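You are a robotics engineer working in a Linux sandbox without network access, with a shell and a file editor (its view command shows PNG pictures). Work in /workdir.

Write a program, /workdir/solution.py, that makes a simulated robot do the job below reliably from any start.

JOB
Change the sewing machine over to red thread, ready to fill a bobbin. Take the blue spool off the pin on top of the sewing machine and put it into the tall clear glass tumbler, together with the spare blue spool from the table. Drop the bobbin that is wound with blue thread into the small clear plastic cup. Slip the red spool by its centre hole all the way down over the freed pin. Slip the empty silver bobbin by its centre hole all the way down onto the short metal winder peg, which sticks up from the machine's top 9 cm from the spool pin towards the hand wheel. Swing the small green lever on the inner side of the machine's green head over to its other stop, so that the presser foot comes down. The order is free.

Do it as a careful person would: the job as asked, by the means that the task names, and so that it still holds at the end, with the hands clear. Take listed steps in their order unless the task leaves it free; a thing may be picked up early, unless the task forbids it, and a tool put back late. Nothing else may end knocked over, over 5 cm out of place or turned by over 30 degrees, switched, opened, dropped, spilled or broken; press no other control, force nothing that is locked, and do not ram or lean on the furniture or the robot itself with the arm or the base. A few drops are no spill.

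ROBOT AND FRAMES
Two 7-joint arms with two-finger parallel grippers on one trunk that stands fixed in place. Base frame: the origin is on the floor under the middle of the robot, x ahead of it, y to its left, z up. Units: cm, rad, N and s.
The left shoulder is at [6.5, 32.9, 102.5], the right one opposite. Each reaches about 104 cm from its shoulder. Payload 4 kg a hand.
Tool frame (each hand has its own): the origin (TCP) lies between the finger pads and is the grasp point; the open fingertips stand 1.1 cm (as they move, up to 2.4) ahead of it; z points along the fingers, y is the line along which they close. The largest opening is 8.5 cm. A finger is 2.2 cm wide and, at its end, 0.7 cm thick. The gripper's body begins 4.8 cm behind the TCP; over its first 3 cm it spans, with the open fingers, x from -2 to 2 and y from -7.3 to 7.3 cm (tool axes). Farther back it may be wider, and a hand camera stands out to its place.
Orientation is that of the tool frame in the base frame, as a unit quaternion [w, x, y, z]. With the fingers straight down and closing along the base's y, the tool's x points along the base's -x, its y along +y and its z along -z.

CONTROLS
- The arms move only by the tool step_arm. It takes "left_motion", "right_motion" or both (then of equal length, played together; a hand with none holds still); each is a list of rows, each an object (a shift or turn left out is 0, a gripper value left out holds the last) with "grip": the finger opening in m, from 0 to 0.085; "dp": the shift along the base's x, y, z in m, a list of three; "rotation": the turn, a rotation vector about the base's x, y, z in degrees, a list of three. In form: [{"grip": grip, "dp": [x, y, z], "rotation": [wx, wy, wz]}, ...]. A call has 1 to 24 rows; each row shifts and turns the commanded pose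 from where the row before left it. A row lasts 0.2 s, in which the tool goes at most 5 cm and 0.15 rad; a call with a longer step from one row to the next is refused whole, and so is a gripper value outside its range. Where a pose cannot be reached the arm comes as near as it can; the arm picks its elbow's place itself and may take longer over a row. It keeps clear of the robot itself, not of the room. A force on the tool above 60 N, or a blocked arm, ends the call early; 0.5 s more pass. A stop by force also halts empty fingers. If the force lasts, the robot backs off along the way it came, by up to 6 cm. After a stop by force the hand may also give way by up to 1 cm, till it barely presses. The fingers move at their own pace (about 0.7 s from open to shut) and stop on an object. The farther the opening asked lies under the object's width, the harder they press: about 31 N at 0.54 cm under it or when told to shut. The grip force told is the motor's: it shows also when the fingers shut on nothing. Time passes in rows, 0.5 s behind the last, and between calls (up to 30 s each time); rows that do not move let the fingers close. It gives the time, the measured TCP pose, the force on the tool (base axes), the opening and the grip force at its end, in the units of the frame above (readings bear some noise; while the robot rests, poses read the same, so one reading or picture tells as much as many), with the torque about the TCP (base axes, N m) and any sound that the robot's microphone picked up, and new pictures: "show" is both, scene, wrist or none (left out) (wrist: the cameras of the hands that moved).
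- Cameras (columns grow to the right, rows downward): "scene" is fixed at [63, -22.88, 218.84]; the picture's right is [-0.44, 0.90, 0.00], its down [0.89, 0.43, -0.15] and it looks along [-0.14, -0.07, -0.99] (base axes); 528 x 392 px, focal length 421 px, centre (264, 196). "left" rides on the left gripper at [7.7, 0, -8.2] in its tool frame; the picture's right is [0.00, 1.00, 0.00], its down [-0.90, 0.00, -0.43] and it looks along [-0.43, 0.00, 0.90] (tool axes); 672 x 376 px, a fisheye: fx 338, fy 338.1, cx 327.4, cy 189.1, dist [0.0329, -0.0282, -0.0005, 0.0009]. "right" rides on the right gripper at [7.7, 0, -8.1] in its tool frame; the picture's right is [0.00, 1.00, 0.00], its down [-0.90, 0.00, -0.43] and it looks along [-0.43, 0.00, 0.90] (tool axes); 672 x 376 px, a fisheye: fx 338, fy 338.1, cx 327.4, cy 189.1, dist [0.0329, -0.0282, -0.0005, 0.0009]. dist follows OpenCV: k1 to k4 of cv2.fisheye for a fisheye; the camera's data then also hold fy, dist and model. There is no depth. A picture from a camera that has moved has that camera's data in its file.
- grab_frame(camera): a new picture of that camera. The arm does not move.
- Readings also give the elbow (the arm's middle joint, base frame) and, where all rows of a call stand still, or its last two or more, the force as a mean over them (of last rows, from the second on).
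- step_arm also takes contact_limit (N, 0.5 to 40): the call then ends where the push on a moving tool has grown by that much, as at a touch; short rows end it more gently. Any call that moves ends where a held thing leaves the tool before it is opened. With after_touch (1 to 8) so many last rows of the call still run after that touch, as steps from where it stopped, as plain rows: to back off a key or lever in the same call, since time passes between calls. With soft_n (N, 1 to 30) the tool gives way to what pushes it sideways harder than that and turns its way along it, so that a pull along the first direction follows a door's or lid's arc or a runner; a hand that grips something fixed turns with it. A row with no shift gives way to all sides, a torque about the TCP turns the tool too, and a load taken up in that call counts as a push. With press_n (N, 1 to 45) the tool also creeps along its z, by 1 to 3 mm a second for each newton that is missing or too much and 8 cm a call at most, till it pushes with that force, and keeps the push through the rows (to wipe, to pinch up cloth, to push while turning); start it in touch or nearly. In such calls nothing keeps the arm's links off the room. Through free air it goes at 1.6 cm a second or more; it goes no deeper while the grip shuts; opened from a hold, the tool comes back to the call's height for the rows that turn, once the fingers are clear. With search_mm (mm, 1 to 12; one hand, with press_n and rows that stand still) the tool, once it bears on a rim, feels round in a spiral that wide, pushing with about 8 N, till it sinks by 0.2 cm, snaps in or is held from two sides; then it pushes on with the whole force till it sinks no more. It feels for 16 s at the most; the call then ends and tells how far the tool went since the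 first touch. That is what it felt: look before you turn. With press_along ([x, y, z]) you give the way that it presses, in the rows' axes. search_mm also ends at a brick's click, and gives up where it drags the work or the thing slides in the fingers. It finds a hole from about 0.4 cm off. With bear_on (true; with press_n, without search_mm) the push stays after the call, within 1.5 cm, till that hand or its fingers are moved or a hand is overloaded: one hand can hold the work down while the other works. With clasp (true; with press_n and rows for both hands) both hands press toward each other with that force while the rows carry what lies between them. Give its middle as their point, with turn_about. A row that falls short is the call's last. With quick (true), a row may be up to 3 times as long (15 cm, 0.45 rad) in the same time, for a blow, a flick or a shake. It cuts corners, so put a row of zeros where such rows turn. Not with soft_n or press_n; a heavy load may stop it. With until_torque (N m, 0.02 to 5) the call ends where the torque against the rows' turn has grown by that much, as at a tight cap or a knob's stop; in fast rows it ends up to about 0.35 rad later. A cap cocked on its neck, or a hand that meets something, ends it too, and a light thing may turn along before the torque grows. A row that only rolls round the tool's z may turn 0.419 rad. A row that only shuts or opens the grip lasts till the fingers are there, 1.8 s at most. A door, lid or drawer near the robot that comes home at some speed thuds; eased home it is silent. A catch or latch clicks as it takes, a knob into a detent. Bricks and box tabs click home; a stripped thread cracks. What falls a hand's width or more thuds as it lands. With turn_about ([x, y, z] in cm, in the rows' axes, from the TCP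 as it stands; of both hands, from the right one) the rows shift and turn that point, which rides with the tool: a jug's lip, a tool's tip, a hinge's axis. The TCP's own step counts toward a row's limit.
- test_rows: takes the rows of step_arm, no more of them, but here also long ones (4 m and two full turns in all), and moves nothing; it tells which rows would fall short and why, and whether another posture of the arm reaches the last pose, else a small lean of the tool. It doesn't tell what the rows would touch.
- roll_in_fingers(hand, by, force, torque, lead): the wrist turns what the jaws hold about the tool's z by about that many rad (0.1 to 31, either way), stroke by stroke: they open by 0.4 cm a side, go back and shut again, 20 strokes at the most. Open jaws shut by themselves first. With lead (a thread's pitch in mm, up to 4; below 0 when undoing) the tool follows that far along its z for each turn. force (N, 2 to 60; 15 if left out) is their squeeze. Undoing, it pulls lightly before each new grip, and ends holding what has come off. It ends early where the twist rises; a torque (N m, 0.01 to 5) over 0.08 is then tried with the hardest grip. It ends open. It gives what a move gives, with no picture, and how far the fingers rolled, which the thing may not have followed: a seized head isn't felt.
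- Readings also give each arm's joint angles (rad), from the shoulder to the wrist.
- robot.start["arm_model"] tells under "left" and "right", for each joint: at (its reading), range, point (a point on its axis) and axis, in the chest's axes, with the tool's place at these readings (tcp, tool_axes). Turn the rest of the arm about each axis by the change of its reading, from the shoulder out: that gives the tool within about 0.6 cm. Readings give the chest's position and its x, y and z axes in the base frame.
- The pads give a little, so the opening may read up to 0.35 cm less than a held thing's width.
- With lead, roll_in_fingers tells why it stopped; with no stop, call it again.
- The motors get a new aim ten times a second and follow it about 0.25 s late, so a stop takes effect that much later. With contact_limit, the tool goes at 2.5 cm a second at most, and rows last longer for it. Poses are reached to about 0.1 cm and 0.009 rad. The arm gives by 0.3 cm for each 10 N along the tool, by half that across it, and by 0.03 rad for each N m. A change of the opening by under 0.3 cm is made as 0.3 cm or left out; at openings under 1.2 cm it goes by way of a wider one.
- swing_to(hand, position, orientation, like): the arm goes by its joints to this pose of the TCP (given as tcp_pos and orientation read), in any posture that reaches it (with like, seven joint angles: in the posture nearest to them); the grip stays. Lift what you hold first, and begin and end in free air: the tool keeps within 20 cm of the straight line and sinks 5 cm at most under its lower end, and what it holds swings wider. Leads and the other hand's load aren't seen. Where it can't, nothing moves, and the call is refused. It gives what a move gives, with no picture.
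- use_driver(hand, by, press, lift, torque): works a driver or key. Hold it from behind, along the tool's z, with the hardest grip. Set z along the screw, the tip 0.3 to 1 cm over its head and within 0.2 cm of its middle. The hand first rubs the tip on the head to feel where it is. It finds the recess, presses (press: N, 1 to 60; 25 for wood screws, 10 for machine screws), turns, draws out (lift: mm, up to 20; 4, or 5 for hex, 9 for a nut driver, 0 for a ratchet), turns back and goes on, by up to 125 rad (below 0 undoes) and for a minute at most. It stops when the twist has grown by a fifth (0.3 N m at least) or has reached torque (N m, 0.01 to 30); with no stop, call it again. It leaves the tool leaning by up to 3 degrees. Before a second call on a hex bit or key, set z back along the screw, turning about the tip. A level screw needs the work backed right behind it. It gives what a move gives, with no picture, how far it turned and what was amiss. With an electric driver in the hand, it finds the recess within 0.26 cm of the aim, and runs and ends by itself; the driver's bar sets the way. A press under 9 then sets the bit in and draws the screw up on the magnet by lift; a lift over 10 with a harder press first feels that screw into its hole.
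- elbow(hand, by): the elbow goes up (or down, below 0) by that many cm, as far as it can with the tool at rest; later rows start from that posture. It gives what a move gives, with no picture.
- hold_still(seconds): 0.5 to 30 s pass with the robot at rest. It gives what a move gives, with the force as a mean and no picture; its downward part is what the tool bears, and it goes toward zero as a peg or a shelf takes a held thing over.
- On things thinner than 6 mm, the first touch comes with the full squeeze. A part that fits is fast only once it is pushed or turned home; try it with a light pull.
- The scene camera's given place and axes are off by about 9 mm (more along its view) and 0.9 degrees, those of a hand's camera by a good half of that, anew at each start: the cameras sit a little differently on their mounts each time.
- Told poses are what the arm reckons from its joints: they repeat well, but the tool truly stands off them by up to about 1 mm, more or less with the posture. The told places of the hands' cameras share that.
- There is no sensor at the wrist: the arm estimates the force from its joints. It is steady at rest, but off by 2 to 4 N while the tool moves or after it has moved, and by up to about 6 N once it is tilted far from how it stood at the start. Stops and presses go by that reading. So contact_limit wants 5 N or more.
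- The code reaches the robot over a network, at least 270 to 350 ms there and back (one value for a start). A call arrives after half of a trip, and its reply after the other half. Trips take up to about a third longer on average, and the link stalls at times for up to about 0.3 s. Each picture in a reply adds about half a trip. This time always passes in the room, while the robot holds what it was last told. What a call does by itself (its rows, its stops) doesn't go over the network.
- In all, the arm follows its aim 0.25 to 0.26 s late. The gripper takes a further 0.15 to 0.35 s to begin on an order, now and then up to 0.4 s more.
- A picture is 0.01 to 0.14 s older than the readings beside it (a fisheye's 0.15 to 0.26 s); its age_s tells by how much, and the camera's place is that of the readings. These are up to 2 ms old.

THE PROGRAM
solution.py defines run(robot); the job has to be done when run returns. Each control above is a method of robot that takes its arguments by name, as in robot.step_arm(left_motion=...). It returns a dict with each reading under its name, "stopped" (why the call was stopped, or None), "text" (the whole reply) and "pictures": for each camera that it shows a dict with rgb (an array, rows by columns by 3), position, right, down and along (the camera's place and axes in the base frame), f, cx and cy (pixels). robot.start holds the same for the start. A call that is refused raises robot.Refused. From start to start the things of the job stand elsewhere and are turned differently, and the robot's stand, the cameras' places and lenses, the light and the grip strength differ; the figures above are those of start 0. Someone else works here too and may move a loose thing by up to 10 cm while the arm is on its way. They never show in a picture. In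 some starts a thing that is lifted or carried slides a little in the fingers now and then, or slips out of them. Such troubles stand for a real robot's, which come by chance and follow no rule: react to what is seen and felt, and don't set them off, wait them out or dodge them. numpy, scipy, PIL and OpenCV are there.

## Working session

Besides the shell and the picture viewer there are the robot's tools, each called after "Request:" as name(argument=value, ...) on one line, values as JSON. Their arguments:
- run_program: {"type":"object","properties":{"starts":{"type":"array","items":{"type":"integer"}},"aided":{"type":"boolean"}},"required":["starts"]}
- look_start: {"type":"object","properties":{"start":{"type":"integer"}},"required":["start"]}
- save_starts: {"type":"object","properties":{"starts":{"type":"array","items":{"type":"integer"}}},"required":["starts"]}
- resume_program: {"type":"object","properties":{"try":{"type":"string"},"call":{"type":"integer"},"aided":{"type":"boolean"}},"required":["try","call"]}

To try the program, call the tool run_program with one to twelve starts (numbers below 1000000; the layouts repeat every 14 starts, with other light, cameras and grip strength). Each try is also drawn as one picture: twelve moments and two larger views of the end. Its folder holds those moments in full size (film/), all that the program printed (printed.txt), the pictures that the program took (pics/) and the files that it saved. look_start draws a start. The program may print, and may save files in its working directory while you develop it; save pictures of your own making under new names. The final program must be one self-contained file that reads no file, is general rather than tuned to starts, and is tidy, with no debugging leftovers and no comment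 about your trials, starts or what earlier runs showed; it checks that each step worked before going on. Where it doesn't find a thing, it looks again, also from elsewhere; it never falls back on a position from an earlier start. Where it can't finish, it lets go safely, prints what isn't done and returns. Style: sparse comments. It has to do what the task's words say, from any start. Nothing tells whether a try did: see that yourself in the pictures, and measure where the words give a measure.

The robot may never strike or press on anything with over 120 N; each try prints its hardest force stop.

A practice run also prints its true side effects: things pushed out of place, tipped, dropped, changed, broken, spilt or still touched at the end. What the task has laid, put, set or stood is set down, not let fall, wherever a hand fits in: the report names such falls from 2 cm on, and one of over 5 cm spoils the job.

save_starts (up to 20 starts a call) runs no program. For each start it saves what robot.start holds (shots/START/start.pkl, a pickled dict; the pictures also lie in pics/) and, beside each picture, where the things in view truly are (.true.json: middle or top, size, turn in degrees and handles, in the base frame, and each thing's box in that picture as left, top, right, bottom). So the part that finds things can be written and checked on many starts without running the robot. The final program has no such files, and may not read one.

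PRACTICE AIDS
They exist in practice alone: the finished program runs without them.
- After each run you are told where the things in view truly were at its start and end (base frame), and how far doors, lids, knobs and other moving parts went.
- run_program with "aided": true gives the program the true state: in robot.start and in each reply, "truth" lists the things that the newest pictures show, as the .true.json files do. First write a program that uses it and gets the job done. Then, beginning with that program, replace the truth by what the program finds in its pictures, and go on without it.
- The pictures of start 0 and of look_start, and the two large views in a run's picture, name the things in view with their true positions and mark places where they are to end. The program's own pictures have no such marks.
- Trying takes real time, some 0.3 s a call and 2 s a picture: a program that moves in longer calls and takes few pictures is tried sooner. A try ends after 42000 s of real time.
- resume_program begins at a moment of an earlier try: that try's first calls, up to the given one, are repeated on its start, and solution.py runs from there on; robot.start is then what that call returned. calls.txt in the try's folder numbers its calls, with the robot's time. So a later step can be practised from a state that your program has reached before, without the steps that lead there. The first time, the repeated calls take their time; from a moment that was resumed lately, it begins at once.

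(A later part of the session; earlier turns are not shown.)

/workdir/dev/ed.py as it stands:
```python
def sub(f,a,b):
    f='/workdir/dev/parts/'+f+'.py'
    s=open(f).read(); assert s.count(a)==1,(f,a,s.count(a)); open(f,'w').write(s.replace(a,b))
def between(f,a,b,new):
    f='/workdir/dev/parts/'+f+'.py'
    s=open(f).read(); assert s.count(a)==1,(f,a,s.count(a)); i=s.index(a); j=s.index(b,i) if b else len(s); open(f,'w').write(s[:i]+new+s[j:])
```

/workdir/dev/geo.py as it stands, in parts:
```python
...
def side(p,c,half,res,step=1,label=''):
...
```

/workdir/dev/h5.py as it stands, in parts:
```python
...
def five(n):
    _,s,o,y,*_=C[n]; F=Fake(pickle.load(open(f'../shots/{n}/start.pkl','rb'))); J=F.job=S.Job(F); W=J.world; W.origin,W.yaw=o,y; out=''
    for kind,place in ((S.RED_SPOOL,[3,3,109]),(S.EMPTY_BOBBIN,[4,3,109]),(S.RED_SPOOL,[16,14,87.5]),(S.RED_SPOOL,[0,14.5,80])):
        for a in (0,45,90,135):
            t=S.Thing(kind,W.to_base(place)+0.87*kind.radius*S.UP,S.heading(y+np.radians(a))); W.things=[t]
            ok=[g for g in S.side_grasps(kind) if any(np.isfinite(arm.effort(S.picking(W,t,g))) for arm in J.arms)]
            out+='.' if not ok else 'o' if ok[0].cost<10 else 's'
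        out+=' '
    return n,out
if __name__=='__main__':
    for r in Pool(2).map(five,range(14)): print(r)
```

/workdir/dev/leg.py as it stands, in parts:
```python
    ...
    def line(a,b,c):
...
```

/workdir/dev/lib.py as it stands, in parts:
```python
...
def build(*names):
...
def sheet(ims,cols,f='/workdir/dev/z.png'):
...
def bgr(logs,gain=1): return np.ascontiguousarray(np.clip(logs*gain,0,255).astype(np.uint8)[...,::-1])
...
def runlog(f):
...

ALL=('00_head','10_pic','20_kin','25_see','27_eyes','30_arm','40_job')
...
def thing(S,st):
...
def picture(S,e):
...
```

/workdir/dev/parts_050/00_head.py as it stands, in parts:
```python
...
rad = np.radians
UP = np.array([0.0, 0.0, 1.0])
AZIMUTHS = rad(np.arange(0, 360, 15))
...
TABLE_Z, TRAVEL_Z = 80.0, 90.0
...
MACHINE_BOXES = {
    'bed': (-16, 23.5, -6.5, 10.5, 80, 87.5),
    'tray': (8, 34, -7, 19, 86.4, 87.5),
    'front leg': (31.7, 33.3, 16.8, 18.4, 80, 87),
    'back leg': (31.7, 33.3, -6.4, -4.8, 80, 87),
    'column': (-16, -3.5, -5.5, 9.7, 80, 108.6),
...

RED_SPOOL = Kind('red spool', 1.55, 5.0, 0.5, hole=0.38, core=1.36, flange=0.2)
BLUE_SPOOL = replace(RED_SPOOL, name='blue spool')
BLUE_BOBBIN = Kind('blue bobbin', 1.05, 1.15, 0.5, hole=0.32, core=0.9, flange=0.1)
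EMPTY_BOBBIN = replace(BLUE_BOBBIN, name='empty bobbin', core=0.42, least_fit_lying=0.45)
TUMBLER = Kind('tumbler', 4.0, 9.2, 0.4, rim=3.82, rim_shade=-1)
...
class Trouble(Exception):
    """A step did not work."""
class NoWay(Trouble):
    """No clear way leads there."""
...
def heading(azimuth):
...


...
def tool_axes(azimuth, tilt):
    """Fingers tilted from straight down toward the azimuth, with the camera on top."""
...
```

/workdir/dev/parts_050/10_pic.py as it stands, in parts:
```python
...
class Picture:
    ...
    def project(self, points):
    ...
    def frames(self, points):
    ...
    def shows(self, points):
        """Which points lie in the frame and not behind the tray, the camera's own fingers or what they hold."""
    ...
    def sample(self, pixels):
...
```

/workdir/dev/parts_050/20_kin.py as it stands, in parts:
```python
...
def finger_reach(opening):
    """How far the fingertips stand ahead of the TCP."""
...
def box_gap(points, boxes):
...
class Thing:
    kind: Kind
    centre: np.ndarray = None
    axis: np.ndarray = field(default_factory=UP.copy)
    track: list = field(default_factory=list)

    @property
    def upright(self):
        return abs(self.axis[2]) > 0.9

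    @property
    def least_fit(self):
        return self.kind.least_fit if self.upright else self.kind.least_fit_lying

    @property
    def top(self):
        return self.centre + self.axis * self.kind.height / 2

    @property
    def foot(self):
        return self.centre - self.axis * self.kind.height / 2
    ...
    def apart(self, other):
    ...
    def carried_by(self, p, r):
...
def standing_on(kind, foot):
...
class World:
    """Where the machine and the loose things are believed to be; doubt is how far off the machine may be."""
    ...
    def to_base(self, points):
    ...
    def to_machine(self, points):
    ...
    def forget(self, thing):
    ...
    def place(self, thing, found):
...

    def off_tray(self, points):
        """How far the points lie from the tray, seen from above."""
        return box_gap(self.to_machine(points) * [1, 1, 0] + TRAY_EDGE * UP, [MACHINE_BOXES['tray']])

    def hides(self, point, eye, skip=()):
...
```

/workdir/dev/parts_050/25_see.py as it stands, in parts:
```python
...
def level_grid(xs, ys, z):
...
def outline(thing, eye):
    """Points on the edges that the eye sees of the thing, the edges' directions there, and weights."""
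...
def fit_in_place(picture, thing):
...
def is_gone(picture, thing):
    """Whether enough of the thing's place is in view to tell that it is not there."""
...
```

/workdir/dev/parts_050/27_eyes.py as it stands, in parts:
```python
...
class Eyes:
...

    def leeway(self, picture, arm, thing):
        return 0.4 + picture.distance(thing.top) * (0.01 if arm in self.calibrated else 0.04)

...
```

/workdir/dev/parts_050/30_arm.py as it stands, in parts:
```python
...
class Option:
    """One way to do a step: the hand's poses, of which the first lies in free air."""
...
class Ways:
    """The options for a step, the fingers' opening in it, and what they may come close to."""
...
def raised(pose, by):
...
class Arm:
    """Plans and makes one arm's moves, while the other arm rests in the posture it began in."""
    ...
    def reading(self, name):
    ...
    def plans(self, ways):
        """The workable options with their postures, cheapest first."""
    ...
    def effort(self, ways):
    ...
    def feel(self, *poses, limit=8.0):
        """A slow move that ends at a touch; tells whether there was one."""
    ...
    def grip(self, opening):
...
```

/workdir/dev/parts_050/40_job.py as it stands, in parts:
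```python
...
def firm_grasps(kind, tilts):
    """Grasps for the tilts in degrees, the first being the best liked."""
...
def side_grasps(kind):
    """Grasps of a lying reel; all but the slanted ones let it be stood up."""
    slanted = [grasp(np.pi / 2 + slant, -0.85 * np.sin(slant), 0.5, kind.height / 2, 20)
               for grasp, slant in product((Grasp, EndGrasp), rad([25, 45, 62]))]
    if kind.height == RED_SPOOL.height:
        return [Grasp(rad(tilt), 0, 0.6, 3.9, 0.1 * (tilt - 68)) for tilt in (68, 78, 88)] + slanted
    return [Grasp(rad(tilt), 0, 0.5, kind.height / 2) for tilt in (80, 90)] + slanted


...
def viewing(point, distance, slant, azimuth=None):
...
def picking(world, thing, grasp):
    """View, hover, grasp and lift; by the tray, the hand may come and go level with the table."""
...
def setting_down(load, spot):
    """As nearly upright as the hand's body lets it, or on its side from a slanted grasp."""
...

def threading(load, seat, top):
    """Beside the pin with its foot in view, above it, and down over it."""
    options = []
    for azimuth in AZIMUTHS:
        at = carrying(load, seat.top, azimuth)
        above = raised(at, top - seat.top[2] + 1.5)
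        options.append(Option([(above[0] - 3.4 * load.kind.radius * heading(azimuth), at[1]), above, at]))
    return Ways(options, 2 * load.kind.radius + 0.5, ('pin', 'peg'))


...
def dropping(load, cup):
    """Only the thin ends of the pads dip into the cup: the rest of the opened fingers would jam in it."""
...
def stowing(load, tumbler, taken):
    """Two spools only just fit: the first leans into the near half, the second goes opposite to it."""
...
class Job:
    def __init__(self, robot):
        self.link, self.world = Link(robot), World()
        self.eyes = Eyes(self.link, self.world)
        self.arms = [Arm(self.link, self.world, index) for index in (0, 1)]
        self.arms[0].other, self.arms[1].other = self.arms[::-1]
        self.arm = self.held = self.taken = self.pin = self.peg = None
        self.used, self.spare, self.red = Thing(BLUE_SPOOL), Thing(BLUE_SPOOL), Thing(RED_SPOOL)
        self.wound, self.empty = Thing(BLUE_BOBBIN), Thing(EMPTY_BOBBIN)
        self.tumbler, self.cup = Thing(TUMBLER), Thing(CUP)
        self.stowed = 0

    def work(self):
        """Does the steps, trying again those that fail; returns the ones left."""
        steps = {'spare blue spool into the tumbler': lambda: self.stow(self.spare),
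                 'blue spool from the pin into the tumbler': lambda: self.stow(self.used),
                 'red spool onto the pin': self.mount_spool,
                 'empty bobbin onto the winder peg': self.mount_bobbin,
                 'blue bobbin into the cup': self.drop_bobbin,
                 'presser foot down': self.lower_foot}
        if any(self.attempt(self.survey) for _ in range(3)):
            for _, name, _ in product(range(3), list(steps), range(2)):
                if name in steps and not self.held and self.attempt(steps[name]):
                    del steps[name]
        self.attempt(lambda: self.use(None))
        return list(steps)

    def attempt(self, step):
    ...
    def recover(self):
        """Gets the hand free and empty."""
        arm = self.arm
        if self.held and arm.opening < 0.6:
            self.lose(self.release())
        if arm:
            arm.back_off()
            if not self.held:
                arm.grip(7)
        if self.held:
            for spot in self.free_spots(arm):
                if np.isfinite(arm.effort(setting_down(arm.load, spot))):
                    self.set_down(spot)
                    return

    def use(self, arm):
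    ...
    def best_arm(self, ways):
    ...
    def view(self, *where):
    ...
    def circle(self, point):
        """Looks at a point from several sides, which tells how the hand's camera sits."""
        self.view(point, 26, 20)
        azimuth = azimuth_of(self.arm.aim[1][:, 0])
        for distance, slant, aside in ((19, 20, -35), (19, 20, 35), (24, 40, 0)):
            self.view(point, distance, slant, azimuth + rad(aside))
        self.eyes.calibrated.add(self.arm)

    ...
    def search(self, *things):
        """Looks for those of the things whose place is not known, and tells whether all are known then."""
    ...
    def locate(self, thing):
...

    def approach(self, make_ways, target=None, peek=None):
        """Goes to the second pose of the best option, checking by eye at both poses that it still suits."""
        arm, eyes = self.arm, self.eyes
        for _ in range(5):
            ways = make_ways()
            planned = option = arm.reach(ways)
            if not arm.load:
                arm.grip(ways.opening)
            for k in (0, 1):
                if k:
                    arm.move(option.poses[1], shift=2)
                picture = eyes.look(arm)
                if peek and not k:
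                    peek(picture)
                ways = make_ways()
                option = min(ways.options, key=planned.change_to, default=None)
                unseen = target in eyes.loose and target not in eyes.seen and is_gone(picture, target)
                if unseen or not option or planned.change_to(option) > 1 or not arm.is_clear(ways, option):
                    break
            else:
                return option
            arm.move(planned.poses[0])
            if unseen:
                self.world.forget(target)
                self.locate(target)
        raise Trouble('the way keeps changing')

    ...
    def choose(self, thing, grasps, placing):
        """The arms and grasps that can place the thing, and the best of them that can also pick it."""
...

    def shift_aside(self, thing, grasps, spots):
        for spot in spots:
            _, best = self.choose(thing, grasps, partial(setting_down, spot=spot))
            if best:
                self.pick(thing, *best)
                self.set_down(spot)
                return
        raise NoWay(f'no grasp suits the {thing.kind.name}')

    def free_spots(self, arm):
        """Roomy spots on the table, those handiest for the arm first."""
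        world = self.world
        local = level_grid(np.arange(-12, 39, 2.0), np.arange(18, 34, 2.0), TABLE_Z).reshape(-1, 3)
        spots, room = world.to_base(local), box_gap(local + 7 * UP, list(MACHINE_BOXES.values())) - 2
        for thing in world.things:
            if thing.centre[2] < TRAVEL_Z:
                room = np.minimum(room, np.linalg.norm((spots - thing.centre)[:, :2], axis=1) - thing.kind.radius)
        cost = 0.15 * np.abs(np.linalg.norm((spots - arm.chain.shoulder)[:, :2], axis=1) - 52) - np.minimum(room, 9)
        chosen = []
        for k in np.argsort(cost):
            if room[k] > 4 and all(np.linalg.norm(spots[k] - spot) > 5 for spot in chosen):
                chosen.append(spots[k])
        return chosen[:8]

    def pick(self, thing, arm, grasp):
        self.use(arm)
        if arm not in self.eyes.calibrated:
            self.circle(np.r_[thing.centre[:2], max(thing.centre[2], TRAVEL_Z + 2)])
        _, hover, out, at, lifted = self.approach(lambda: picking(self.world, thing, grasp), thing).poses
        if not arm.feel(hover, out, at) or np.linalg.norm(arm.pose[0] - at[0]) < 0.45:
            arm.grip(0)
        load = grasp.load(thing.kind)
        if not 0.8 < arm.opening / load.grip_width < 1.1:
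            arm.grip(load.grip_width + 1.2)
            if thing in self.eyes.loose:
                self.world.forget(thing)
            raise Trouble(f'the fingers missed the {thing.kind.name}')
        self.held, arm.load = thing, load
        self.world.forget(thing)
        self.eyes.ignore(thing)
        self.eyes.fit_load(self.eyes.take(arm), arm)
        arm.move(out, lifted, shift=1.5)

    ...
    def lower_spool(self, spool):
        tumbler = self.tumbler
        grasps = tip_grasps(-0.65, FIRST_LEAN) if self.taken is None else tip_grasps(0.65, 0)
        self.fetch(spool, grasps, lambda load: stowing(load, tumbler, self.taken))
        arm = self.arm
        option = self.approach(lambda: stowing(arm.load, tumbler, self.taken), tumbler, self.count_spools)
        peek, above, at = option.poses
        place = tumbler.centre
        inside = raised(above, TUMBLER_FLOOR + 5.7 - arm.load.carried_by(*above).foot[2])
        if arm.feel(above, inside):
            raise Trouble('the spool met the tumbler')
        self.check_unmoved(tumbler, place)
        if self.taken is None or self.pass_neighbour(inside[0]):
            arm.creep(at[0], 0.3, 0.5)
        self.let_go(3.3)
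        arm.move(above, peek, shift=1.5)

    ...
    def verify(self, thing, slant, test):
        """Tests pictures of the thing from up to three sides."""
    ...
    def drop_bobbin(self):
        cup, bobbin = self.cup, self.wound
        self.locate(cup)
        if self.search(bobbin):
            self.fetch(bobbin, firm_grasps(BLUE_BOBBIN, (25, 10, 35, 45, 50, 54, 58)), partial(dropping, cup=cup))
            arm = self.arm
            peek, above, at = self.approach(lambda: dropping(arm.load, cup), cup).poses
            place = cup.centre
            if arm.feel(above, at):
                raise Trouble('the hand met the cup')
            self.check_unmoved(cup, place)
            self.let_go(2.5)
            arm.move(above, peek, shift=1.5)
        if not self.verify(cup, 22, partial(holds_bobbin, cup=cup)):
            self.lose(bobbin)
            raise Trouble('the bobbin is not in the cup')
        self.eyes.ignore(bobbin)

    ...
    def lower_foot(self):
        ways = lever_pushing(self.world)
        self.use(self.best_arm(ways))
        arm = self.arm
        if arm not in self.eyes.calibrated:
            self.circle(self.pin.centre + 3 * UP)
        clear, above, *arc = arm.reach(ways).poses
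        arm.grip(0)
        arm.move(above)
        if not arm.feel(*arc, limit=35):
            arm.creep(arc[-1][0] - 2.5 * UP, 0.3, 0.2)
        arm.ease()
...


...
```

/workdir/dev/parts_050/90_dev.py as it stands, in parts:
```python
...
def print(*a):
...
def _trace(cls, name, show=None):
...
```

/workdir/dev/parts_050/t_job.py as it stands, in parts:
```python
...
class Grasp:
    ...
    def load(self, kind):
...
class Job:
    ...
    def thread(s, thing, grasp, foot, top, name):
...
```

```bash
cd /workdir/dev; cat > m2.py <<'E'
import os; os.environ['OMP_NUM_THREADS']=os.environ['OPENBLAS_NUM_THREADS']='1'
from lib import *
import types
from multiprocessing import Pool
from functools import partial
S=build(*ALL); LAY=pickle.load(open('m1.pkl','rb'))
def make(n):
    J=S.Job(types.SimpleNamespace(start=pickle.load(open(f'../shots/{n}/start.pkl','rb')))); W=J.world
    W.origin,W.yaw,th=LAY[n]
    for t in th:
        own={'blue spool':J.used if t[1][2]>100 else J.spare,'red spool':J.red,'blue bobbin':J.wound,'empty bobbin':J.empty,'cup':J.cup,'tumbler':J.tumbler}[t[0]]
        W.place(own,thing(S,t))
    J.pin=S.standing_on(S.FELT,W.to_base(S.PIN_FOOT)-0.1*S.UP); J.peg=S.standing_on(S.WINDER,W.to_base(S.PEG_FOOT)-0.4*S.UP)
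    J.arm=J.best_arm(S.viewing(W.to_base([-3,1,112]),32,20)); return J
def move(J,t,rng,lie=False,lo=6,hi=10):
    W=J.world
    for _ in range(300):
        c=t.centre+rng.uniform(lo,hi)*S.heading(rng.uniform(0,2*np.pi)); path=np.linspace(t.centre,c,12)[2:]; R=2.9 if lie and t.kind.height>4 else t.kind.radius
        gaps=np.array([np.linalg.norm((path-o.centre)[:,:2],axis=1)-o.kind.radius for o in W.things if o is not t and o.centre[2]<100])
        if gaps.min()>t.kind.radius and gaps[:,-1].min()>R+(0.3 if lie else 1.5) and W.to_machine(c)[1]<38.5-R and W.off_tray(c)>R+0.5 and W.to_machine(c)[1]>13+R:
            t.centre=c
            if lie: t.centre=np.r_[c[:2],80+0.87*t.kind.radius]; t.axis=S.heading(rng.uniform(0,np.pi))
            return True
class Done(Exception): pass
def feasible(J,t):
    how=[]
    def pick(th,arm,grasp):
        if sys._getframe(1).f_code.co_name=='fetch': raise Done
        J.held=th; J._load=grasp.load(th.kind)
    def set_down(spot):
        th=J.held; J.held=None; how.append('a')
        ways=S.setting_down(J._load,spot); pl=min((p for a in J.arms for p in a.plans(ways)[:1]),key=lambda p:p.cost); there=J._load.carried_by(*pl.option.poses[2])
        J.world.place(th,S.standing_on(th.kind,spot) if there.axis[2]>0.5 else there)
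    def push(th,arm,ways,goal,*a):
        how.append('p'); th.centre=goal.copy()
    J.pick,J.set_down,J.search,J.push=pick,set_down,lambda *a:True,push
    try: {id(J.spare):lambda:J.lower_spool(J.spare),id(J.used):lambda:J.lower_spool(J.used),id(J.red):lambda:J.thread(J.red,J.pin,S.PIN_TOP,0),id(J.empty):J.mount_bobbin,id(J.wound):J.drop_bobbin}[id(t)]()
    except Done: return 'ok'+''.join(how)
    except S.Trouble: return ''
NAMES='spare red wound empty cup tumbler'.split()
def setup(a):
    n,name,k,lie=a; J=make(n); t=getattr(J,name)
    return (J,t) if move(J,t,np.random.default_rng([n,NAMES.index(name),k,lie]),lie) else (None,None)
def case(a):
    J,t=setup(a); t0=time.process_time()
    if not J: return a,None
    W=J.world; where=W.to_machine(t.centre)[:2].round(1)
    reels=[J.spare,J.red,J.empty,J.wound]; todo=[r for r in reels if r.apart(t)<17 or (t,r) in ((J.cup,J.wound),(J.tumbler,J.spare))]; hows=[]
    for r in reels:
        if r not in todo: W.forget(r)
    while todo:
        before=len(todo)
        for r in list(todo):
            h=feasible(J,r)
            if h: todo.remove(r); W.forget(r); hows.append(h[2:])
        if len(todo)==before: break
    return a,(where,[r.kind.name for r in todo],''.join(hows),time.process_time()-t0)
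if __name__=='__main__':
    if sys.argv[1]=='redo': cases=[a for a,r in pickle.load(open(sys.argv[3],'rb')) if r and r[1]]
    else:
        K=range(*map(int,sys.argv[1].split(',')))
        cases=[(n,name,k,0) for k in K for n in range(14) for name in NAMES]+[(n,name,k,1) for k in K for n in range(14) for name in NAMES[:4]]
    R=[]
    for a,r in Pool(2).imap_unordered(case,cases):
        R.append((a,r))
        if r and r[1]: print(a,r,flush=True)
    pickle.dump(R,open(sys.argv[2],'wb'))
    for lie in (0,1):
        for name in NAMES:
            X=[r for a,r in R if r and a[1]==name and a[3]==lie]
            if X: print(lie,name,len(X),'fail',sum(bool(r[1]) for r in X),'aside',sum('a' in r[2] for r in X),'push',sum('p' in r[2] for r in X),'maxcpu %.0f'%max(r[3] for r in X))
E
time python m2.py 0,3 m2a.pkl
```

```text
(1, 'wound', 0, 0) (array([41.2, 17.7]), ['blue bobbin'], '', 11.101564476)
(3, 'wound', 0, 0) (array([36.3, 14.4]), ['blue bobbin'], '', 10.329657926)
(11, 'wound', 0, 0) (array([38.5, 29.5]), ['blue bobbin'], '', 26.020571499)
(13, 'wound', 0, 0) (array([42.7, 25.7]), ['blue bobbin'], '', 24.871696135999997)
(1, 'wound', 1, 0) (array([42. , 18.4]), ['blue bobbin'], '', 10.647116357000002)
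(0, 'wound', 1, 0) (array([37.3, 18. ]), ['blue bobbin'], '', 30.28190620400001)
(11, 'wound', 1, 0) (array([38.4, 31.4]), ['blue bobbin'], '', 26.172116418)
(13, 'wound', 1, 0) (array([42.3, 22.7]), ['blue bobbin'], '', 12.040633998000004)
(9, 'cup', 2, 0) (array([30.3, 31.1]), ['blue bobbin'], '', 22.3248581)
(11, 'wound', 2, 0) (array([36.4, 16.9]), ['blue bobbin'], '', 31.664290818000012)
(0, 'wound', 0, 1) (array([43. , 23.6]), ['blue bobbin'], '', 6.622433912999952)
(1, 'wound', 0, 1) (array([38.8, 18.4]), ['blue bobbin'], '', 11.630226789000005)
(2, 'wound', 0, 1) (array([38.2, 24.5]), ['blue bobbin'], '', 10.741751077999993)
(5, 'wound', 0, 1) (array([41.6, 21.6]), ['blue bobbin'], '', 11.889501712999959)
(8, 'wound', 0, 1) (array([36.1, 16.5]), ['blue bobbin'], '', 8.81801908)
(13, 'wound', 0, 1) (array([40.5, 17.4]), ['blue bobbin'], '', 6.307470006000017)
(13, 'spare', 0, 1) (array([18.3, 24.1]), ['blue spool'], '', 14.80599694)
(1, 'wound', 1, 1) (array([40.4, 27.4]), ['blue bobbin'], '', 11.730668342000001)
(11, 'wound', 1, 1) (array([39.5, 29. ]), ['blue bobbin'], '', 15.240687074999983)
(12, 'wound', 1, 1) (array([39.1, 23.1]), ['blue bobbin'], '', 12.199892672000033)
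(13, 'spare', 1, 1) (array([34. , 26.3]), ['blue spool'], '', 16.287356063000004)
(13, 'wound', 1, 1) (array([38.9, 27.7]), ['blue bobbin'], '', 14.423040036999964)
(1, 'wound', 2, 1) (array([38.6, 14.9]), ['blue bobbin'], '', 5.563114443000018)
(0, 'wound', 2, 1) (array([38.6, 19.6]), ['blue bobbin'], '', 14.365811417000032)
(2, 'wound', 2, 1) (array([36.6, 18.1]), ['blue bobbin'], '', 10.898532493999994)
(4, 'spare', 2, 1) (array([21.8, 26.3]), ['blue spool'], '', 14.529591254000024)
(4, 'wound', 2, 1) (array([36.2, 20.5]), ['blue bobbin'], '', 12.987607240999978)
(5, 'wound', 2, 1) (array([39.5, 23.4]), ['blue bobbin'], '', 10.610503479999977)
(7, 'empty', 2, 1) (array([ 9.9, 29.2]), ['empty bobbin'], '', 8.900787284999979)
(8, 'wound', 2, 1) (array([37.8, 16. ]), ['blue bobbin'], '', 7.677712896000003)
(9, 'spare', 2, 1) (array([18.7, 31.3]), ['blue spool'], '', 12.423592627999994)
(11, 'wound', 2, 1) (array([39. , 16.4]), ['blue bobbin'], '', 13.408565987000031)
(13, 'spare', 2, 1) (array([32.1, 24.9]), ['blue spool'], '', 14.235149553999975)
(13, 'wound', 2, 1) (array([25.7, 22.9]), ['blue bobbin'], '', 12.308582025999954)
0 spare 42 fail 0 aside 3 push 0 maxcpu 4
0 red 42 fail 0 aside 0 push 0 maxcpu 2
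0 wound 42 fail 9 aside 0 push 0 maxcpu 32
0 empty 42 fail 0 aside 0 push 0 maxcpu 2
0 cup 42 fail 1 aside 3 push 0 maxcpu 22
0 tumbler 42 fail 0 aside 0 push 0 maxcpu 2
1 spare 42 fail 5 aside 37 push 0 maxcpu 16
1 red 42 fail 0 aside 42 push 0 maxcpu 2
1 wound 42 fail 18 aside 24 push 0 maxcpu 15
1 empty 42 fail 1 aside 41 push 0 maxcpu 9
real	8m48.384s
user	17m15.637s
sys	0m2.137s
```

```bash
cd /workdir/dev; cat > m3.py <<'E'
from m2 import *
def why(a):
    J,t=setup(a); W=J.world
    if t.kind.rim: t=J.wound
    for r in (J.spare,J.red,J.empty,J.wound):
        if r is not t: W.forget(r)
    def ok():
        G=S.firm_grasps(t.kind,range(0,76,3)) if t.upright else S.side_grasps(t.kind)
        return [f'{arm.side[0]}{np.degrees(g.tilt):.0f}' for g in G for arm in J.arms if np.isfinite(arm.effort(S.picking(W,t,g)))]
    fine=ok(); W.forget(J.cup); W.forget(J.tumbler)
    return a,W.to_machine(t.centre)[:2].round(1),[round(np.linalg.norm((t.centre-arm.chain.shoulder)[:2])) for arm in J.arms],'fine',*fine,'| alone',*ok()
if __name__=='__main__':
    for r in Pool(2).map(why,[a for a,r in pickle.load(open(sys.argv[1],'rb')) if r and r[1]]): print(*r)
E
time python m3.py m2a.pkl
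```

```text
(1, 'wound', 0, 0) [41.2 17.7] [97, 97] fine | alone l54 l57 l60 l63 l66 r66
(3, 'wound', 0, 0) [36.3 14.4] [120, 69] fine | alone r60 r63 r66
(11, 'wound', 0, 0) [38.5 29.5] [74, 100] fine | alone l9 l12 l15 l18 l21 l24 l27 l30 l33 l36 l39 l42 l45 l48 l51 l54 l57 l60 r60 l63 r63 l66 r66 l69 l72
(13, 'wound', 0, 0) [42.7 25.7] [94, 112] fine | alone l45 l48 l51 l54 l57 l60 l63 l66
(1, 'wound', 1, 0) [42.  18.4] [97, 97] fine | alone l51 l54 l57 l60 l63 r63 l66 r66
(0, 'wound', 1, 0) [37.3 18. ] [107, 83] fine | alone
(11, 'wound', 1, 0) [38.4 31.4] [72, 100] fine | alone l6 l9 l12 l15 l18 l21 l24 l27 l30 l33 l36 l39 l42 l45 l48 l51 l54 l57 l60 r60 l63 r63 l66 r66 l69 l72 l75
(13, 'wound', 1, 0) [42.3 22.7] [96, 112] fine | alone l48 l51 l54 l57 l60 l63 l66
(9, 'cup', 2, 0) [34.5 24.2] [108, 85] fine | alone r30 r33 r36 r39 r42 r45 r48 r51 r54 r57 r60 r63 r66
(11, 'wound', 2, 0) [36.4 16.9] [82, 99] fine | alone l36 l39 l42 l45 l48 l51 l54 l57 l60 l63 l66
(0, 'wound', 0, 1) [43.  23.6] [108, 89] fine | alone r152
(1, 'wound', 0, 1) [38.8 18.4] [96, 94] fine | alone
(2, 'wound', 0, 1) [38.2 24.5] [87, 71] fine | alone l135 l152 r115 r135 r152
(5, 'wound', 0, 1) [41.6 21.6] [94, 85] fine | alone r135 l152 r152
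(8, 'wound', 0, 1) [36.1 16.5] [116, 59] fine | alone
(13, 'wound', 0, 1) [40.5 17.4] [99, 112] fine | alone
(13, 'spare', 0, 1) [18.3 24.1] [81, 88] fine | alone l135 l152 l135 r135 l152 r152
(1, 'wound', 1, 1) [40.4 27.4] [88, 92] fine | alone l135 l152 r152
(11, 'wound', 1, 1) [39.5 29. ] [75, 101] fine | alone l115 l135 l152
(12, 'wound', 1, 1) [39.1 23.1] [105, 80] fine | alone r115
(13, 'spare', 1, 1) [34.  26.3] [88, 103] fine | alone l135 l152
(13, 'wound', 1, 1) [38.9 27.7] [90, 107] fine | alone l135 l152
(1, 'wound', 2, 1) [38.6 14.9] [99, 96] fine | alone
(0, 'wound', 2, 1) [38.6 19.6] [107, 84] fine | alone
(2, 'wound', 2, 1) [36.6 18.1] [94, 74] fine | alone
(4, 'spare', 2, 1) [21.8 26.3] [89, 62] fine | alone r78 r88 r115 r115 l135 r135 l152 r152
(4, 'wound', 2, 1) [36.2 20.5] [103, 77] fine | alone
(5, 'wound', 2, 1) [39.5 23.4] [91, 82] fine | alone r115 r135 r152 l152
(7, 'empty', 2, 1) [ 9.9 29.2] [32, 97] fine | alone l80 l90 l115 l115 l135 l152
(8, 'wound', 2, 1) [37.8 16. ] [118, 61] fine | alone r152
(9, 'spare', 2, 1) [18.7 31.3] [91, 70] fine | alone r78 r88 r115 r115 l135 r135 l152 r152
(11, 'wound', 2, 1) [39.  16.4] [84, 102] fine | alone l152
(13, 'spare', 2, 1) [32.1 24.9] [88, 101] fine | alone l152 l152
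(13, 'wound', 2, 1) [25.7 22.9] [86, 96] fine | alone l135 l152 r152
real	0m24.241s
user	0m45.004s
sys	0m2.195s
```

```bash
cd /workdir/dev; cat > m4.py <<'E'
import os; os.environ['OMP_NUM_THREADS']=os.environ['OPENBLAS_NUM_THREADS']='1'
from lib import *
from multiprocessing import Pool
S=build(*ALL)
def one(f):
    out=[]; L=runlog(f)['log']
    for k,e in enumerate(L):
        if not e['tag'].endswith('approach'): continue
        P,W,a=picture(S,e)
        for t in W.things:
            d=np.linalg.norm(t.top-e['pose'][0])
            if t.centre[2]<100 and d<22 and not W.hides(t.top,P.position,(t,)):
                sh=P.shows(S.outline(t,P.position)[0]).mean()
                if sh>0.18: out.append((f.split('/')[-2],k,t.kind.name,round(d),round(sh,2),round(S.fit_in_place(P,t),2)))
    return out
if __name__=='__main__':
    R=sum(Pool(2).map(one,sorted(sum((glob.glob(f'../runs/{g}_start*/log.pkl') for g in sys.argv[1:]),[]))),[])
    print(len(R))
    for r in sorted(R,key=lambda r:r[-1])[:40]: print(r)
E
time python m4.py 044 049 051 036
```

```text
965
('049_start1021', 21, 'tumbler', 10, np.float64(0.94), 0.08)
('044_start1010', 32, 'empty bobbin', 4, np.float64(1.0), 0.1)
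('051_start1023', 38, 'cup', 8, np.float64(0.54), 0.1)
('044_start1010', 33, 'empty bobbin', 15, np.float64(1.0), 0.12)
('044_start1012', 14, 'tumbler', 10, np.float64(1.0), 0.15)
('051_start1029', 10, 'blue spool', 4, np.float64(1.0), 0.16)
('051_start1030', 12, 'blue spool', 4, np.float64(1.0), 0.16)
('044_start1011', 23, 'red spool', 3, np.float64(1.0), 0.17)
('051_start1031', 11, 'blue spool', 4, np.float64(1.0), 0.19)
('036_start1004', 18, 'blue spool', 5, np.float64(1.0), 0.21)
('044_start1014', 39, 'empty bobbin', 4, np.float64(1.0), 0.26)
('044_start1013', 33, 'empty bobbin', 4, np.float64(1.0), 0.31)
('044_start1014', 40, 'empty bobbin', 15, np.float64(1.0), 0.36)
('036_start1004', 19, 'blue spool', 11, np.float64(1.0), 0.38)
('044_start1011', 33, 'tumbler', 9, np.float64(0.79), 0.39)
('049_start1017', 32, 'tumbler', 9, np.float64(0.79), 0.48)
('051_start1025', 32, 'tumbler', 9, np.float64(0.88), 0.48)
('051_start1030', 12, 'tumbler', 12, np.float64(1.0), 0.48)
('036_start1001', 31, 'tumbler', 12, np.float64(0.69), 0.5)
('044_start1014', 32, 'tumbler', 10, np.float64(0.67), 0.52)
('049_start1028', 33, 'tumbler', 10, np.float64(0.73), 0.52)
('044_start1012', 27, 'tumbler', 16, np.float64(0.75), 0.53)
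('049_start1015', 31, 'tumbler', 12, np.float64(1.0), 0.55)
('049_start1018', 32, 'tumbler', 22, np.float64(0.67), 0.55)
('036_start1006', 39, 'cup', 11, np.float64(0.42), 0.56)
('044_start1006', 40, 'cup', 11, np.float64(0.42), 0.57)
('044_start1012', 26, 'tumbler', 20, np.float64(1.0), 0.57)
('044_start1013', 44, 'cup', 9, np.float64(1.0), 0.57)
('036_start1008', 12, 'tumbler', 12, np.float64(1.0), 0.58)
('044_start1011', 8, 'tumbler', 19, np.float64(1.0), 0.58)
('049_start1015', 40, 'tumbler', 21, np.float64(1.0), 0.58)
('049_start1015', 41, 'tumbler', 18, np.float64(1.0), 0.59)
('049_start1019', 16, 'tumbler', 12, np.float64(1.0), 0.59)
('051_start1029', 33, 'tumbler', 12, np.float64(1.0), 0.59)
('051_start1031', 28, 'tumbler', 9, np.float64(0.56), 0.59)
('049_start1017', 31, 'tumbler', 14, np.float64(1.0), 0.6)
('051_start1030', 43, 'cup', 8, np.float64(1.0), 0.6)
('044_start1012', 34, 'tumbler', 9, np.float64(0.54), 0.61)
('051_start1027', 40, 'cup', 9, np.float64(1.0), 0.61)
('036_start1002', 40, 'cup', 8, np.float64(1.0), 0.63)
real	0m9.270s
user	0m15.621s
sys	0m0.572s
```

```bash
cd /workdir/dev; cp -r parts parts_051; cat > /tmp/e.py <<'E'
import sys; sys.path.insert(0,'/workdir/dev')
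from ed import *
sub('27_eyes','''    def leeway(self, picture, arm, thing):''','''    def vanished(self, picture):
        """The loose things near the hand that the picture shows to have left their places."""
        unseen = (thing for thing in self.loose if thing in self.world.things and thing not in self.seen)
        return [thing for thing in unseen if picture.distance(thing.top) < 30 and is_gone(picture, thing)
                and not self.world.hides(thing.top, picture.position, (thing,))]

    def leeway(self, picture, arm, thing):''')
sub('40_job','''                unseen = target in eyes.loose and target not in eyes.seen and is_gone(picture, target)
                if unseen or not option or''','''                gone = eyes.vanished(picture)
                if gone or not option or''')
sub('40_job','''            if unseen:
                self.world.forget(target)
                self.locate(target)
''','''            for thing in gone:
                self.world.forget(thing)
            if not self.search(*gone):
                raise Trouble('a thing that has been moved is not to be found')
''')
sub('40_job','def approach(self, make_ways, target=None, peek=None):','def approach(self, make_ways, peek=None):')
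sub('40_job','picking(self.world, thing, grasp), thing).poses','picking(self.world, thing, grasp)).poses')
sub('40_job','''        option = self.approach(lambda: stowing(arm.load, tumbler, self.taken), tumbler, self.count_spools)
        peek, above, at = option.poses
''','''        peek, above, at = self.approach(lambda: stowing(arm.load, tumbler, self.taken), self.count_spools).poses
''')
sub('40_job','dropping(arm.load, cup), cup).poses','dropping(arm.load, cup)).poses')
sub('40_job','rad([25, 45, 62])','rad([13, 28, 45, 62])')
sub('40_job','''def threading(load, seat, top):''','''def drawing(vessel, goal):
    """The fingers pinch the vessel's wall and draw it just over the table, without turning it."""
    options, shift = [], goal - vessel.centre
    for azimuth, tilt, side in product(AZIMUTHS, rad([5, 20, 35, 50]), (-1, 1)):
        r = tool_axes(azimuth, tilt)
        at = vessel.top + side * (vessel.kind.rim - 0.15) * r[:, 1] - (finger_reach(0) - 1.1) * r[:, 2], r
        end = at[0] + shift, r
        options.append(Option([raised(at, 8), raised(at, 3), at, end, raised(end, 8)], tilt))
    return Ways(options, 1.8, (vessel,))


def threading(load, seat, top):''')
between('40_job','    def shift_aside(self, thing, grasps, spots):','    def free_spots','''    def shift_aside(self, thing, grasps, spots):
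        if not self.can_pick(thing, grasps):
            self.make_room(thing, grasps)
        for spot in spots:
            _, best = self.choose(thing, grasps, partial(setting_down, spot=spot))
            if best:
                self.pick(thing, *best)
                self.set_down(spot)
                self.put_back()
                return
        raise NoWay(f'no grasp suits the {thing.kind.name}')

    def can_pick(self, thing, grasps):
        return any(arm.plans(picking(self.world, thing, grasp)) for grasp, arm in product(grasps, self.arms))

    def make_room(self, thing, grasps):
        """Draws aside a vessel that keeps the hand from the thing."""
        world = self.world
        for distance, vessel in product((4, 7, 11), (self.cup, self.tumbler)):
            if vessel not in world.things or not self.would_free(thing, grasps, vessel, vessel.centre - 50 * UP):
                continue
            for azimuth in AZIMUTHS[::2]:
                goal, beyond = (vessel.centre + (distance + more) * heading(azimuth) for more in (0, 0.7))
                if (world.is_free(vessel, beyond) and any(arm.plans(drawing(vessel, beyond)) for arm in self.arms)
                        and all(self.would_free(thing, grasps, vessel, place) for place in (goal, beyond))):
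                    self.homes.setdefault(vessel, vessel.centre)
                    self.draw(vessel, beyond)
                    return
        raise NoWay(f'the {thing.kind.name} is out of reach')

    def would_free(self, thing, grasps, vessel, place):
        home, vessel.centre = vessel.centre, place
        freed = self.can_pick(thing, grasps)
        vessel.centre = home
        return freed

    def draw(self, vessel, goal):
        self.use(self.best_arm(drawing(vessel, goal)))
        arm = self.arm
        self.circle(vessel.centre)
        _, above, at, end, clear = self.approach(lambda: drawing(vessel, goal)).poses
        if arm.feel(above, at):
            raise Trouble(f'the hand met the {vessel.kind.name}')
        arm.grip(0)
        arm.move(raised(at, 0.8), raised(end, 0.8), raised(end, 0.2), shift=0.6)
        arm.grip(1.8)
        self.world.place(vessel, Thing(vessel.kind, goal))
        arm.move(clear, shift=1.5)
        if not self.verify(vessel, 22, lambda _: vessel in self.eyes.seen) or np.linalg.norm(vessel.centre - goal) > 2:
            raise Trouble(f'the {vessel.kind.name} did not come along')

    def put_back(self):
        for vessel, home in list(self.homes.items()):
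            self.locate(vessel)
            if np.linalg.norm(vessel.centre - home) > 2:
                self.draw(vessel, home)
            del self.homes[vessel]

''')
sub('40_job','''        self.view(point, 26, 20)
        azimuth =''','''        if self.arm in self.eyes.calibrated:
            return
        point = np.r_[point[:2], max(point[2], TRAVEL_Z + 2)]
        self.view(point, 26, 20)
        azimuth =''')
sub('40_job','''"""Looks at a point from several sides, which tells how the hand's camera sits."""''','''"""Looks at a point from several sides, once for each hand, which tells how its camera sits."""''')
sub('40_job','''        if arm not in self.eyes.calibrated:
            self.circle(np.r_[thing.centre[:2], max(thing.centre[2], TRAVEL_Z + 2)])
''','''        self.circle(thing.centre)
''')
sub('40_job','''        if arm not in self.eyes.calibrated:
            self.circle(self.pin.centre + 3 * UP)
''','''        self.circle(self.pin.centre + 3 * UP)
''')
sub('40_job','        self.stowed = 0\n','        self.stowed, self.homes = 0, {}\n')
sub('40_job',"""'presser foot down': self.lower_foot}""","""'presser foot down': self.lower_foot}""")
sub('40_job','''        self.attempt(lambda: self.use(None))
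        return list(steps)
''','''        if not self.held:
            self.attempt(self.put_back)
        self.attempt(lambda: self.use(None))
        return list(steps) + [f'{vessel.kind.name} back in its place' for vessel in self.homes]
''')
sub('20_kin','''    def off_tray(self, points):''','''    def is_free(self, vessel, goal):
        """Whether the vessel has a straight way to the goal over bare table."""
        x, y, _ = self.to_machine(goal)
        way = np.linspace(vessel.centre, goal, 8)[1:]
        room = [self.off_tray(way), box_gap(self.to_machine(way), [MACHINE_BOXES['bed']])]
        room += [np.linalg.norm((way - thing.centre)[:, :2], axis=1) - thing.spread for thing in self.things
                 if thing.apart(vessel) > vessel.kind.radius]
        return bool(np.min(room) > vessel.kind.radius + 0.7 and -15 < x < 43 and y < 36)

    def off_tray(self, points):''')
sub('20_kin','''    @property
    def grip_width(self):''','''    @property
    def spread(self):
        """How far it stands out from its middle, seen from above."""
        return self.kind.radius if self.upright else np.hypot(self.kind.radius, self.kind.height / 2)

    @property
    def grip_width(self):''')
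sub('40_job',"axis=1) - thing.kind.radius)\n        cost","axis=1) - thing.spread)\n        cost")
E
python /tmp/e.py; python - <<'E'
s=open('m2.py').read()
s=s.replace('''    def push(th,arm,ways,goal,*a):
        how.append('p'); th.centre=goal.copy()''','''    def push(th,goal):
        J.best_arm(S.drawing(th,goal)); how.append('p'); th.centre=goal.copy()''').replace('J.push=','J.draw=')
open('m2.py','w').write(s)
E
time python m2.py redo m2b.pkl m2a.pkl; ls ../shots/0 ../shots/0/pics
```

```text
(0, 'wound', 1, 0) (array([37.3, 18. ]), ['blue bobbin'], '', 13.170468292999999)
(0, 'wound', 0, 1) (array([43. , 23.6]), ['blue bobbin'], '', 3.888215622000004)
(1, 'wound', 0, 1) (array([38.8, 18.4]), ['blue bobbin'], '', 1.4966070999999985)
(5, 'wound', 0, 1) (array([41.6, 21.6]), ['blue bobbin'], '', 1.5126977050000008)
(13, 'wound', 0, 1) (array([40.5, 17.4]), ['blue bobbin'], '', 0.2556780860000032)
(11, 'wound', 2, 0) (array([36.4, 16.9]), ['blue bobbin'], '', 27.021551642)
(13, 'spare', 1, 1) (array([34. , 26.3]), ['blue spool'], '', 1.9117260499999986)
(1, 'wound', 2, 1) (array([38.6, 14.9]), ['blue bobbin'], '', 0.23897341299999653)
(0, 'wound', 2, 1) (array([38.6, 19.6]), ['blue bobbin'], '', 0.7782166670000095)
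(2, 'wound', 2, 1) (array([36.6, 18.1]), ['blue bobbin'], '', 1.4771381179999992)
(4, 'wound', 2, 1) (array([36.2, 20.5]), ['blue bobbin'], '', 1.2382518409999932)
(11, 'wound', 2, 1) (array([39. , 16.4]), ['blue bobbin'], '', 4.66451072800001)
0 wound 9 fail 2 aside 7 push 7 maxcpu 27
0 cup 1 fail 0 aside 1 push 1 maxcpu 4
1 spare 5 fail 1 aside 4 push 3 maxcpu 10
1 wound 18 fail 9 aside 9 push 7 maxcpu 7
1 empty 1 fail 0 aside 1 push 1 maxcpu 2
../shots/0:
pics
start.pkl

../shots/0/pics:
000_left.json
000_left.png
000_left.true.json
000_right.json
000_right.png
000_right.true.json
000_scene.json
000_scene.png
000_scene.true.json
real	1m31.942s
user	2m53.472s
sys	0m7.158s
```

```bash
cd /workdir/dev; cat parts/t_res.py mk.sh; grep -n -E ' 33[0-9]\.[0-9] s' ../runs/051_start1023/calls.txt; python - <<'E'
from m2 import *
import json
for n in range(14):
    W=S.World(); W.origin,W.yaw,_=LAY[n]
    T=json.load(open(f'../shots/{n}/pics/000_scene.true.json')); T=T if isinstance(T,list) else T['things']
    print(n,[(t['name'],W.to_machine(np.array(t['centre']))[:2].round().tolist(),t['size'],round((t.get('turn',0)-np.degrees(W.yaw))%180)) for t in T if 'centre' in t and 80<t['centre'][2]<84 and t['name'] not in('thread spool','bobbin','dosing cup') and W.to_machine(np.array(t['centre']))[0]<66 and W.to_machine(np.array(t['centre']))[0]>0][:3])
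E
```

```text
def _lay(job, thing, spot):
    big = thing.kind.radius > 1.2
    g = Grasp(rad(-15), 0, 1.4, 3.0) if big else Grasp(rad(-35), 0.5, 0.5, 0.85)
    load = g.load(thing.kind)
    def ways(load):
        ats = [carrying(load, spot + 1.62 * UP, az, rad(-90)) for az in AZIMUTHS]
        rng = np.random.default_rng(int(abs(spot[0]) * 100))
        return Ways([Option([raised(at, 11), raised(at, 3), at], 6 * rng.random()) for at in ats], 2 * thing.kind.radius + 1)
    job.fetch(thing, [g], ways)
    arm = job.arm
    o = arm.reach(ways(arm.load))
    arm.move(*o.poses[1:], shift=2)
    job.let_go(2 * thing.kind.radius + 1)
    arm.move(o.poses[0], shift=2)
    job.world.place(thing, standing_on(thing.kind, spot))
    return spot


def _work(self):
    L = pickle.load(open('/workdir/runs/049_start1019/log.pkl', 'rb'))['log']; e = L[33]
    st = pickle.load(open('/workdir/shots/11/start.pkl', 'rb'))
    W, eyes = self.world, self.eyes
    arm = self.arm = self.arms[0]
    last, self.link.last = self.link.last, st
    arm.rest, arm.rest_pose = arm.q, arm.pose
    self.link.last = last
    W.origin, W.yaw, eyes.mounts = e['origin'], e['yaw'], e['mounts']; eyes.calibrated.add(arm)
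    Eyes_cal = eyes.calibrate
    def cal():
        eyes.tracks = []; Eyes_cal()
    eyes.calibrate = cal
    T = {t[0]: t for t in e['things']}
    for t in (self.tumbler, self.cup, self.wound, self.empty):
        W.place(t, Thing(t.kind, *T[t.kind.name][1:])); eyes.loose.append(t)
    self.pin, self.peg = Thing(FELT, T['spool pin'][1]), Thing(WINDER, T['winder peg'][1])
    self.used.centre = self.tumbler.centre; self.red.centre = self.pin.centre + 6 * UP; self.lose(self.red)
    def by_ends(t):
        self.locate(t)
        self.shift_aside(t, [g for g in side_grasps(t.kind) if isinstance(g, EndGrasp)][1:], self.free_spots(arm))
    def off_top():
        self.locate(self.red); self.shift_aside(self.red, side_grasps(RED_SPOOL), self.free_spots(arm))
    self.attempt(off_top)
    self.attempt(lambda: by_ends(self.red))
    a = any(self.attempt(self.mount_spool) for _ in range(2))
    self.attempt(lambda: _lay(self, self.empty, self.free_spots(self.arm)[0]))
    self.lose(self.empty)
    self.attempt(lambda: by_ends(self.empty))
    b = any(self.attempt(self.mount_bobbin) for _ in range(2))
    self.attempt(lambda: self.use(None))
    return [] if a and b else [str((a, b))]
Job.work = _work
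_run = run
def run(robot):
    if 'arm_model' not in robot.start: robot.start['arm_model'] = pickle.load(open('/workdir/shots/11/start.pkl', 'rb'))['arm_model']
    _run(robot)
#!/bin/bash
cd /workdir/dev/parts
cat 00_head.py 10_pic.py 20_kin.py 25_see.py 27_eyes.py 30_arm.py 40_job.py > /workdir/solution.py
for extra in "$@"; do cat $extra.py >> /workdir/solution.py; done
cd /workdir; python3 -c "import ast,sys;exec(compile(open('solution.py').read(),'s','exec'),{'__name__':'__main__'})" && wc -l solution.py
198:198 330.8 s step_arm
199:199 332.4 s step_arm
200:200 334.9 s step_arm
201:201 336.3 s hold_still
202:202 336.7 s grab_frame
0 []
1 []
2 []
3 []
4 []
5 []
6 []
7 []
8 []
9 []
10 []
11 []
12 []
13 []
```

```bash
cd /workdir/dev; cat > m5.py <<'E'
from lib import *
import re
S=build(*ALL); ims=[]
for f in sorted(glob.glob('../runs/051_start*/log.pkl'))[:10]:
    L=runlog(f)['log']; best=None
    for e in L[3:]:
        P,W,a=picture(S,e); g=W.to_base(S.level_grid(np.arange(25,65,.1),np.arange(0,42,.1),80)); m=P.frames(g[::10,::10]).mean()-0.004*P.distance(g[250,200])
        if not best or m>best[0]: best=(m,P,g)
    _,P,g=best; im=bgr(P.sample(P.project(g))*P.frames(g)[...,None])
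    for x in (40,45,50): cv2.line(im,((x-25)*10,0),((x-25)*10,420),(0,255,0),1)
    ims.append(im)
sheet(ims,5)
E
python m5.py; cat > parts/t_res2.py <<'E'


RUN, ENTRY, LAYOUT, ARM = '051_start1023', 40, 1, 1
def _work(self):
    L = pickle.load(open(f'/workdir/runs/{RUN}/log.pkl', 'rb'))['log']; e = L[ENTRY]
    st = pickle.load(open(f'/workdir/shots/{LAYOUT}/start.pkl', 'rb'))
    W, eyes = self.world, self.eyes
    arm = self.arm = self.arms[ARM]
    last, self.link.last = self.link.last, st
    arm.rest, arm.rest_pose = arm.q, arm.pose
    self.link.last = last
    W.origin, W.yaw, eyes.mounts = e['origin'], e['yaw'], e['mounts']; eyes.calibrated.add(arm)
    Eyes_cal = eyes.calibrate
    def cal():
        Eyes_cal(); eyes.mounts[ARM] = e['mounts'][ARM]; keep, eyes.tracks = eyes.tracks, []; Eyes_cal(); eyes.tracks = keep
    eyes.calibrate = cal
    T = {t[0]: t for t in e['things'] if t[1][2] < 100}
    for t in (self.tumbler, self.cup, self.wound, self.empty, self.spare, self.red):
        if t.kind.name in T: W.place(t, Thing(t.kind, *T[t.kind.name][1:])); eyes.loose.append(t)
    a = _steps(self)
    self.attempt(lambda: self.use(None))
    return [] if a else [str(a)]
def _steps(self):
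    a = any(self.attempt(self.drop_bobbin) for _ in range(2))
    self.homes[self.tumbler] = self.tumbler.centre
    b = self.attempt(lambda: self.draw(self.tumbler, self.tumbler.centre + self.world.axes @ [-5, -5, 0]))
    return self.attempt(self.put_back) and a and b
Job.work = _work
_trace(Job, 'draw')
_old_grip = Arm.grip
def _grip(self, o):
    _old_grip(self, o); print('    grip', o, self.opening, self.reading('wrist_force'))
Arm.grip = _grip
_run = run
def run(robot):
    if 'arm_model' not in robot.start: robot.start['arm_model'] = pickle.load(open(f'/workdir/shots/{LAYOUT}/start.pkl', 'rb'))['arm_model']
    _run(robot)
E
./mk.sh 90_dev t_res2
```

```text
2133 solution.py
```

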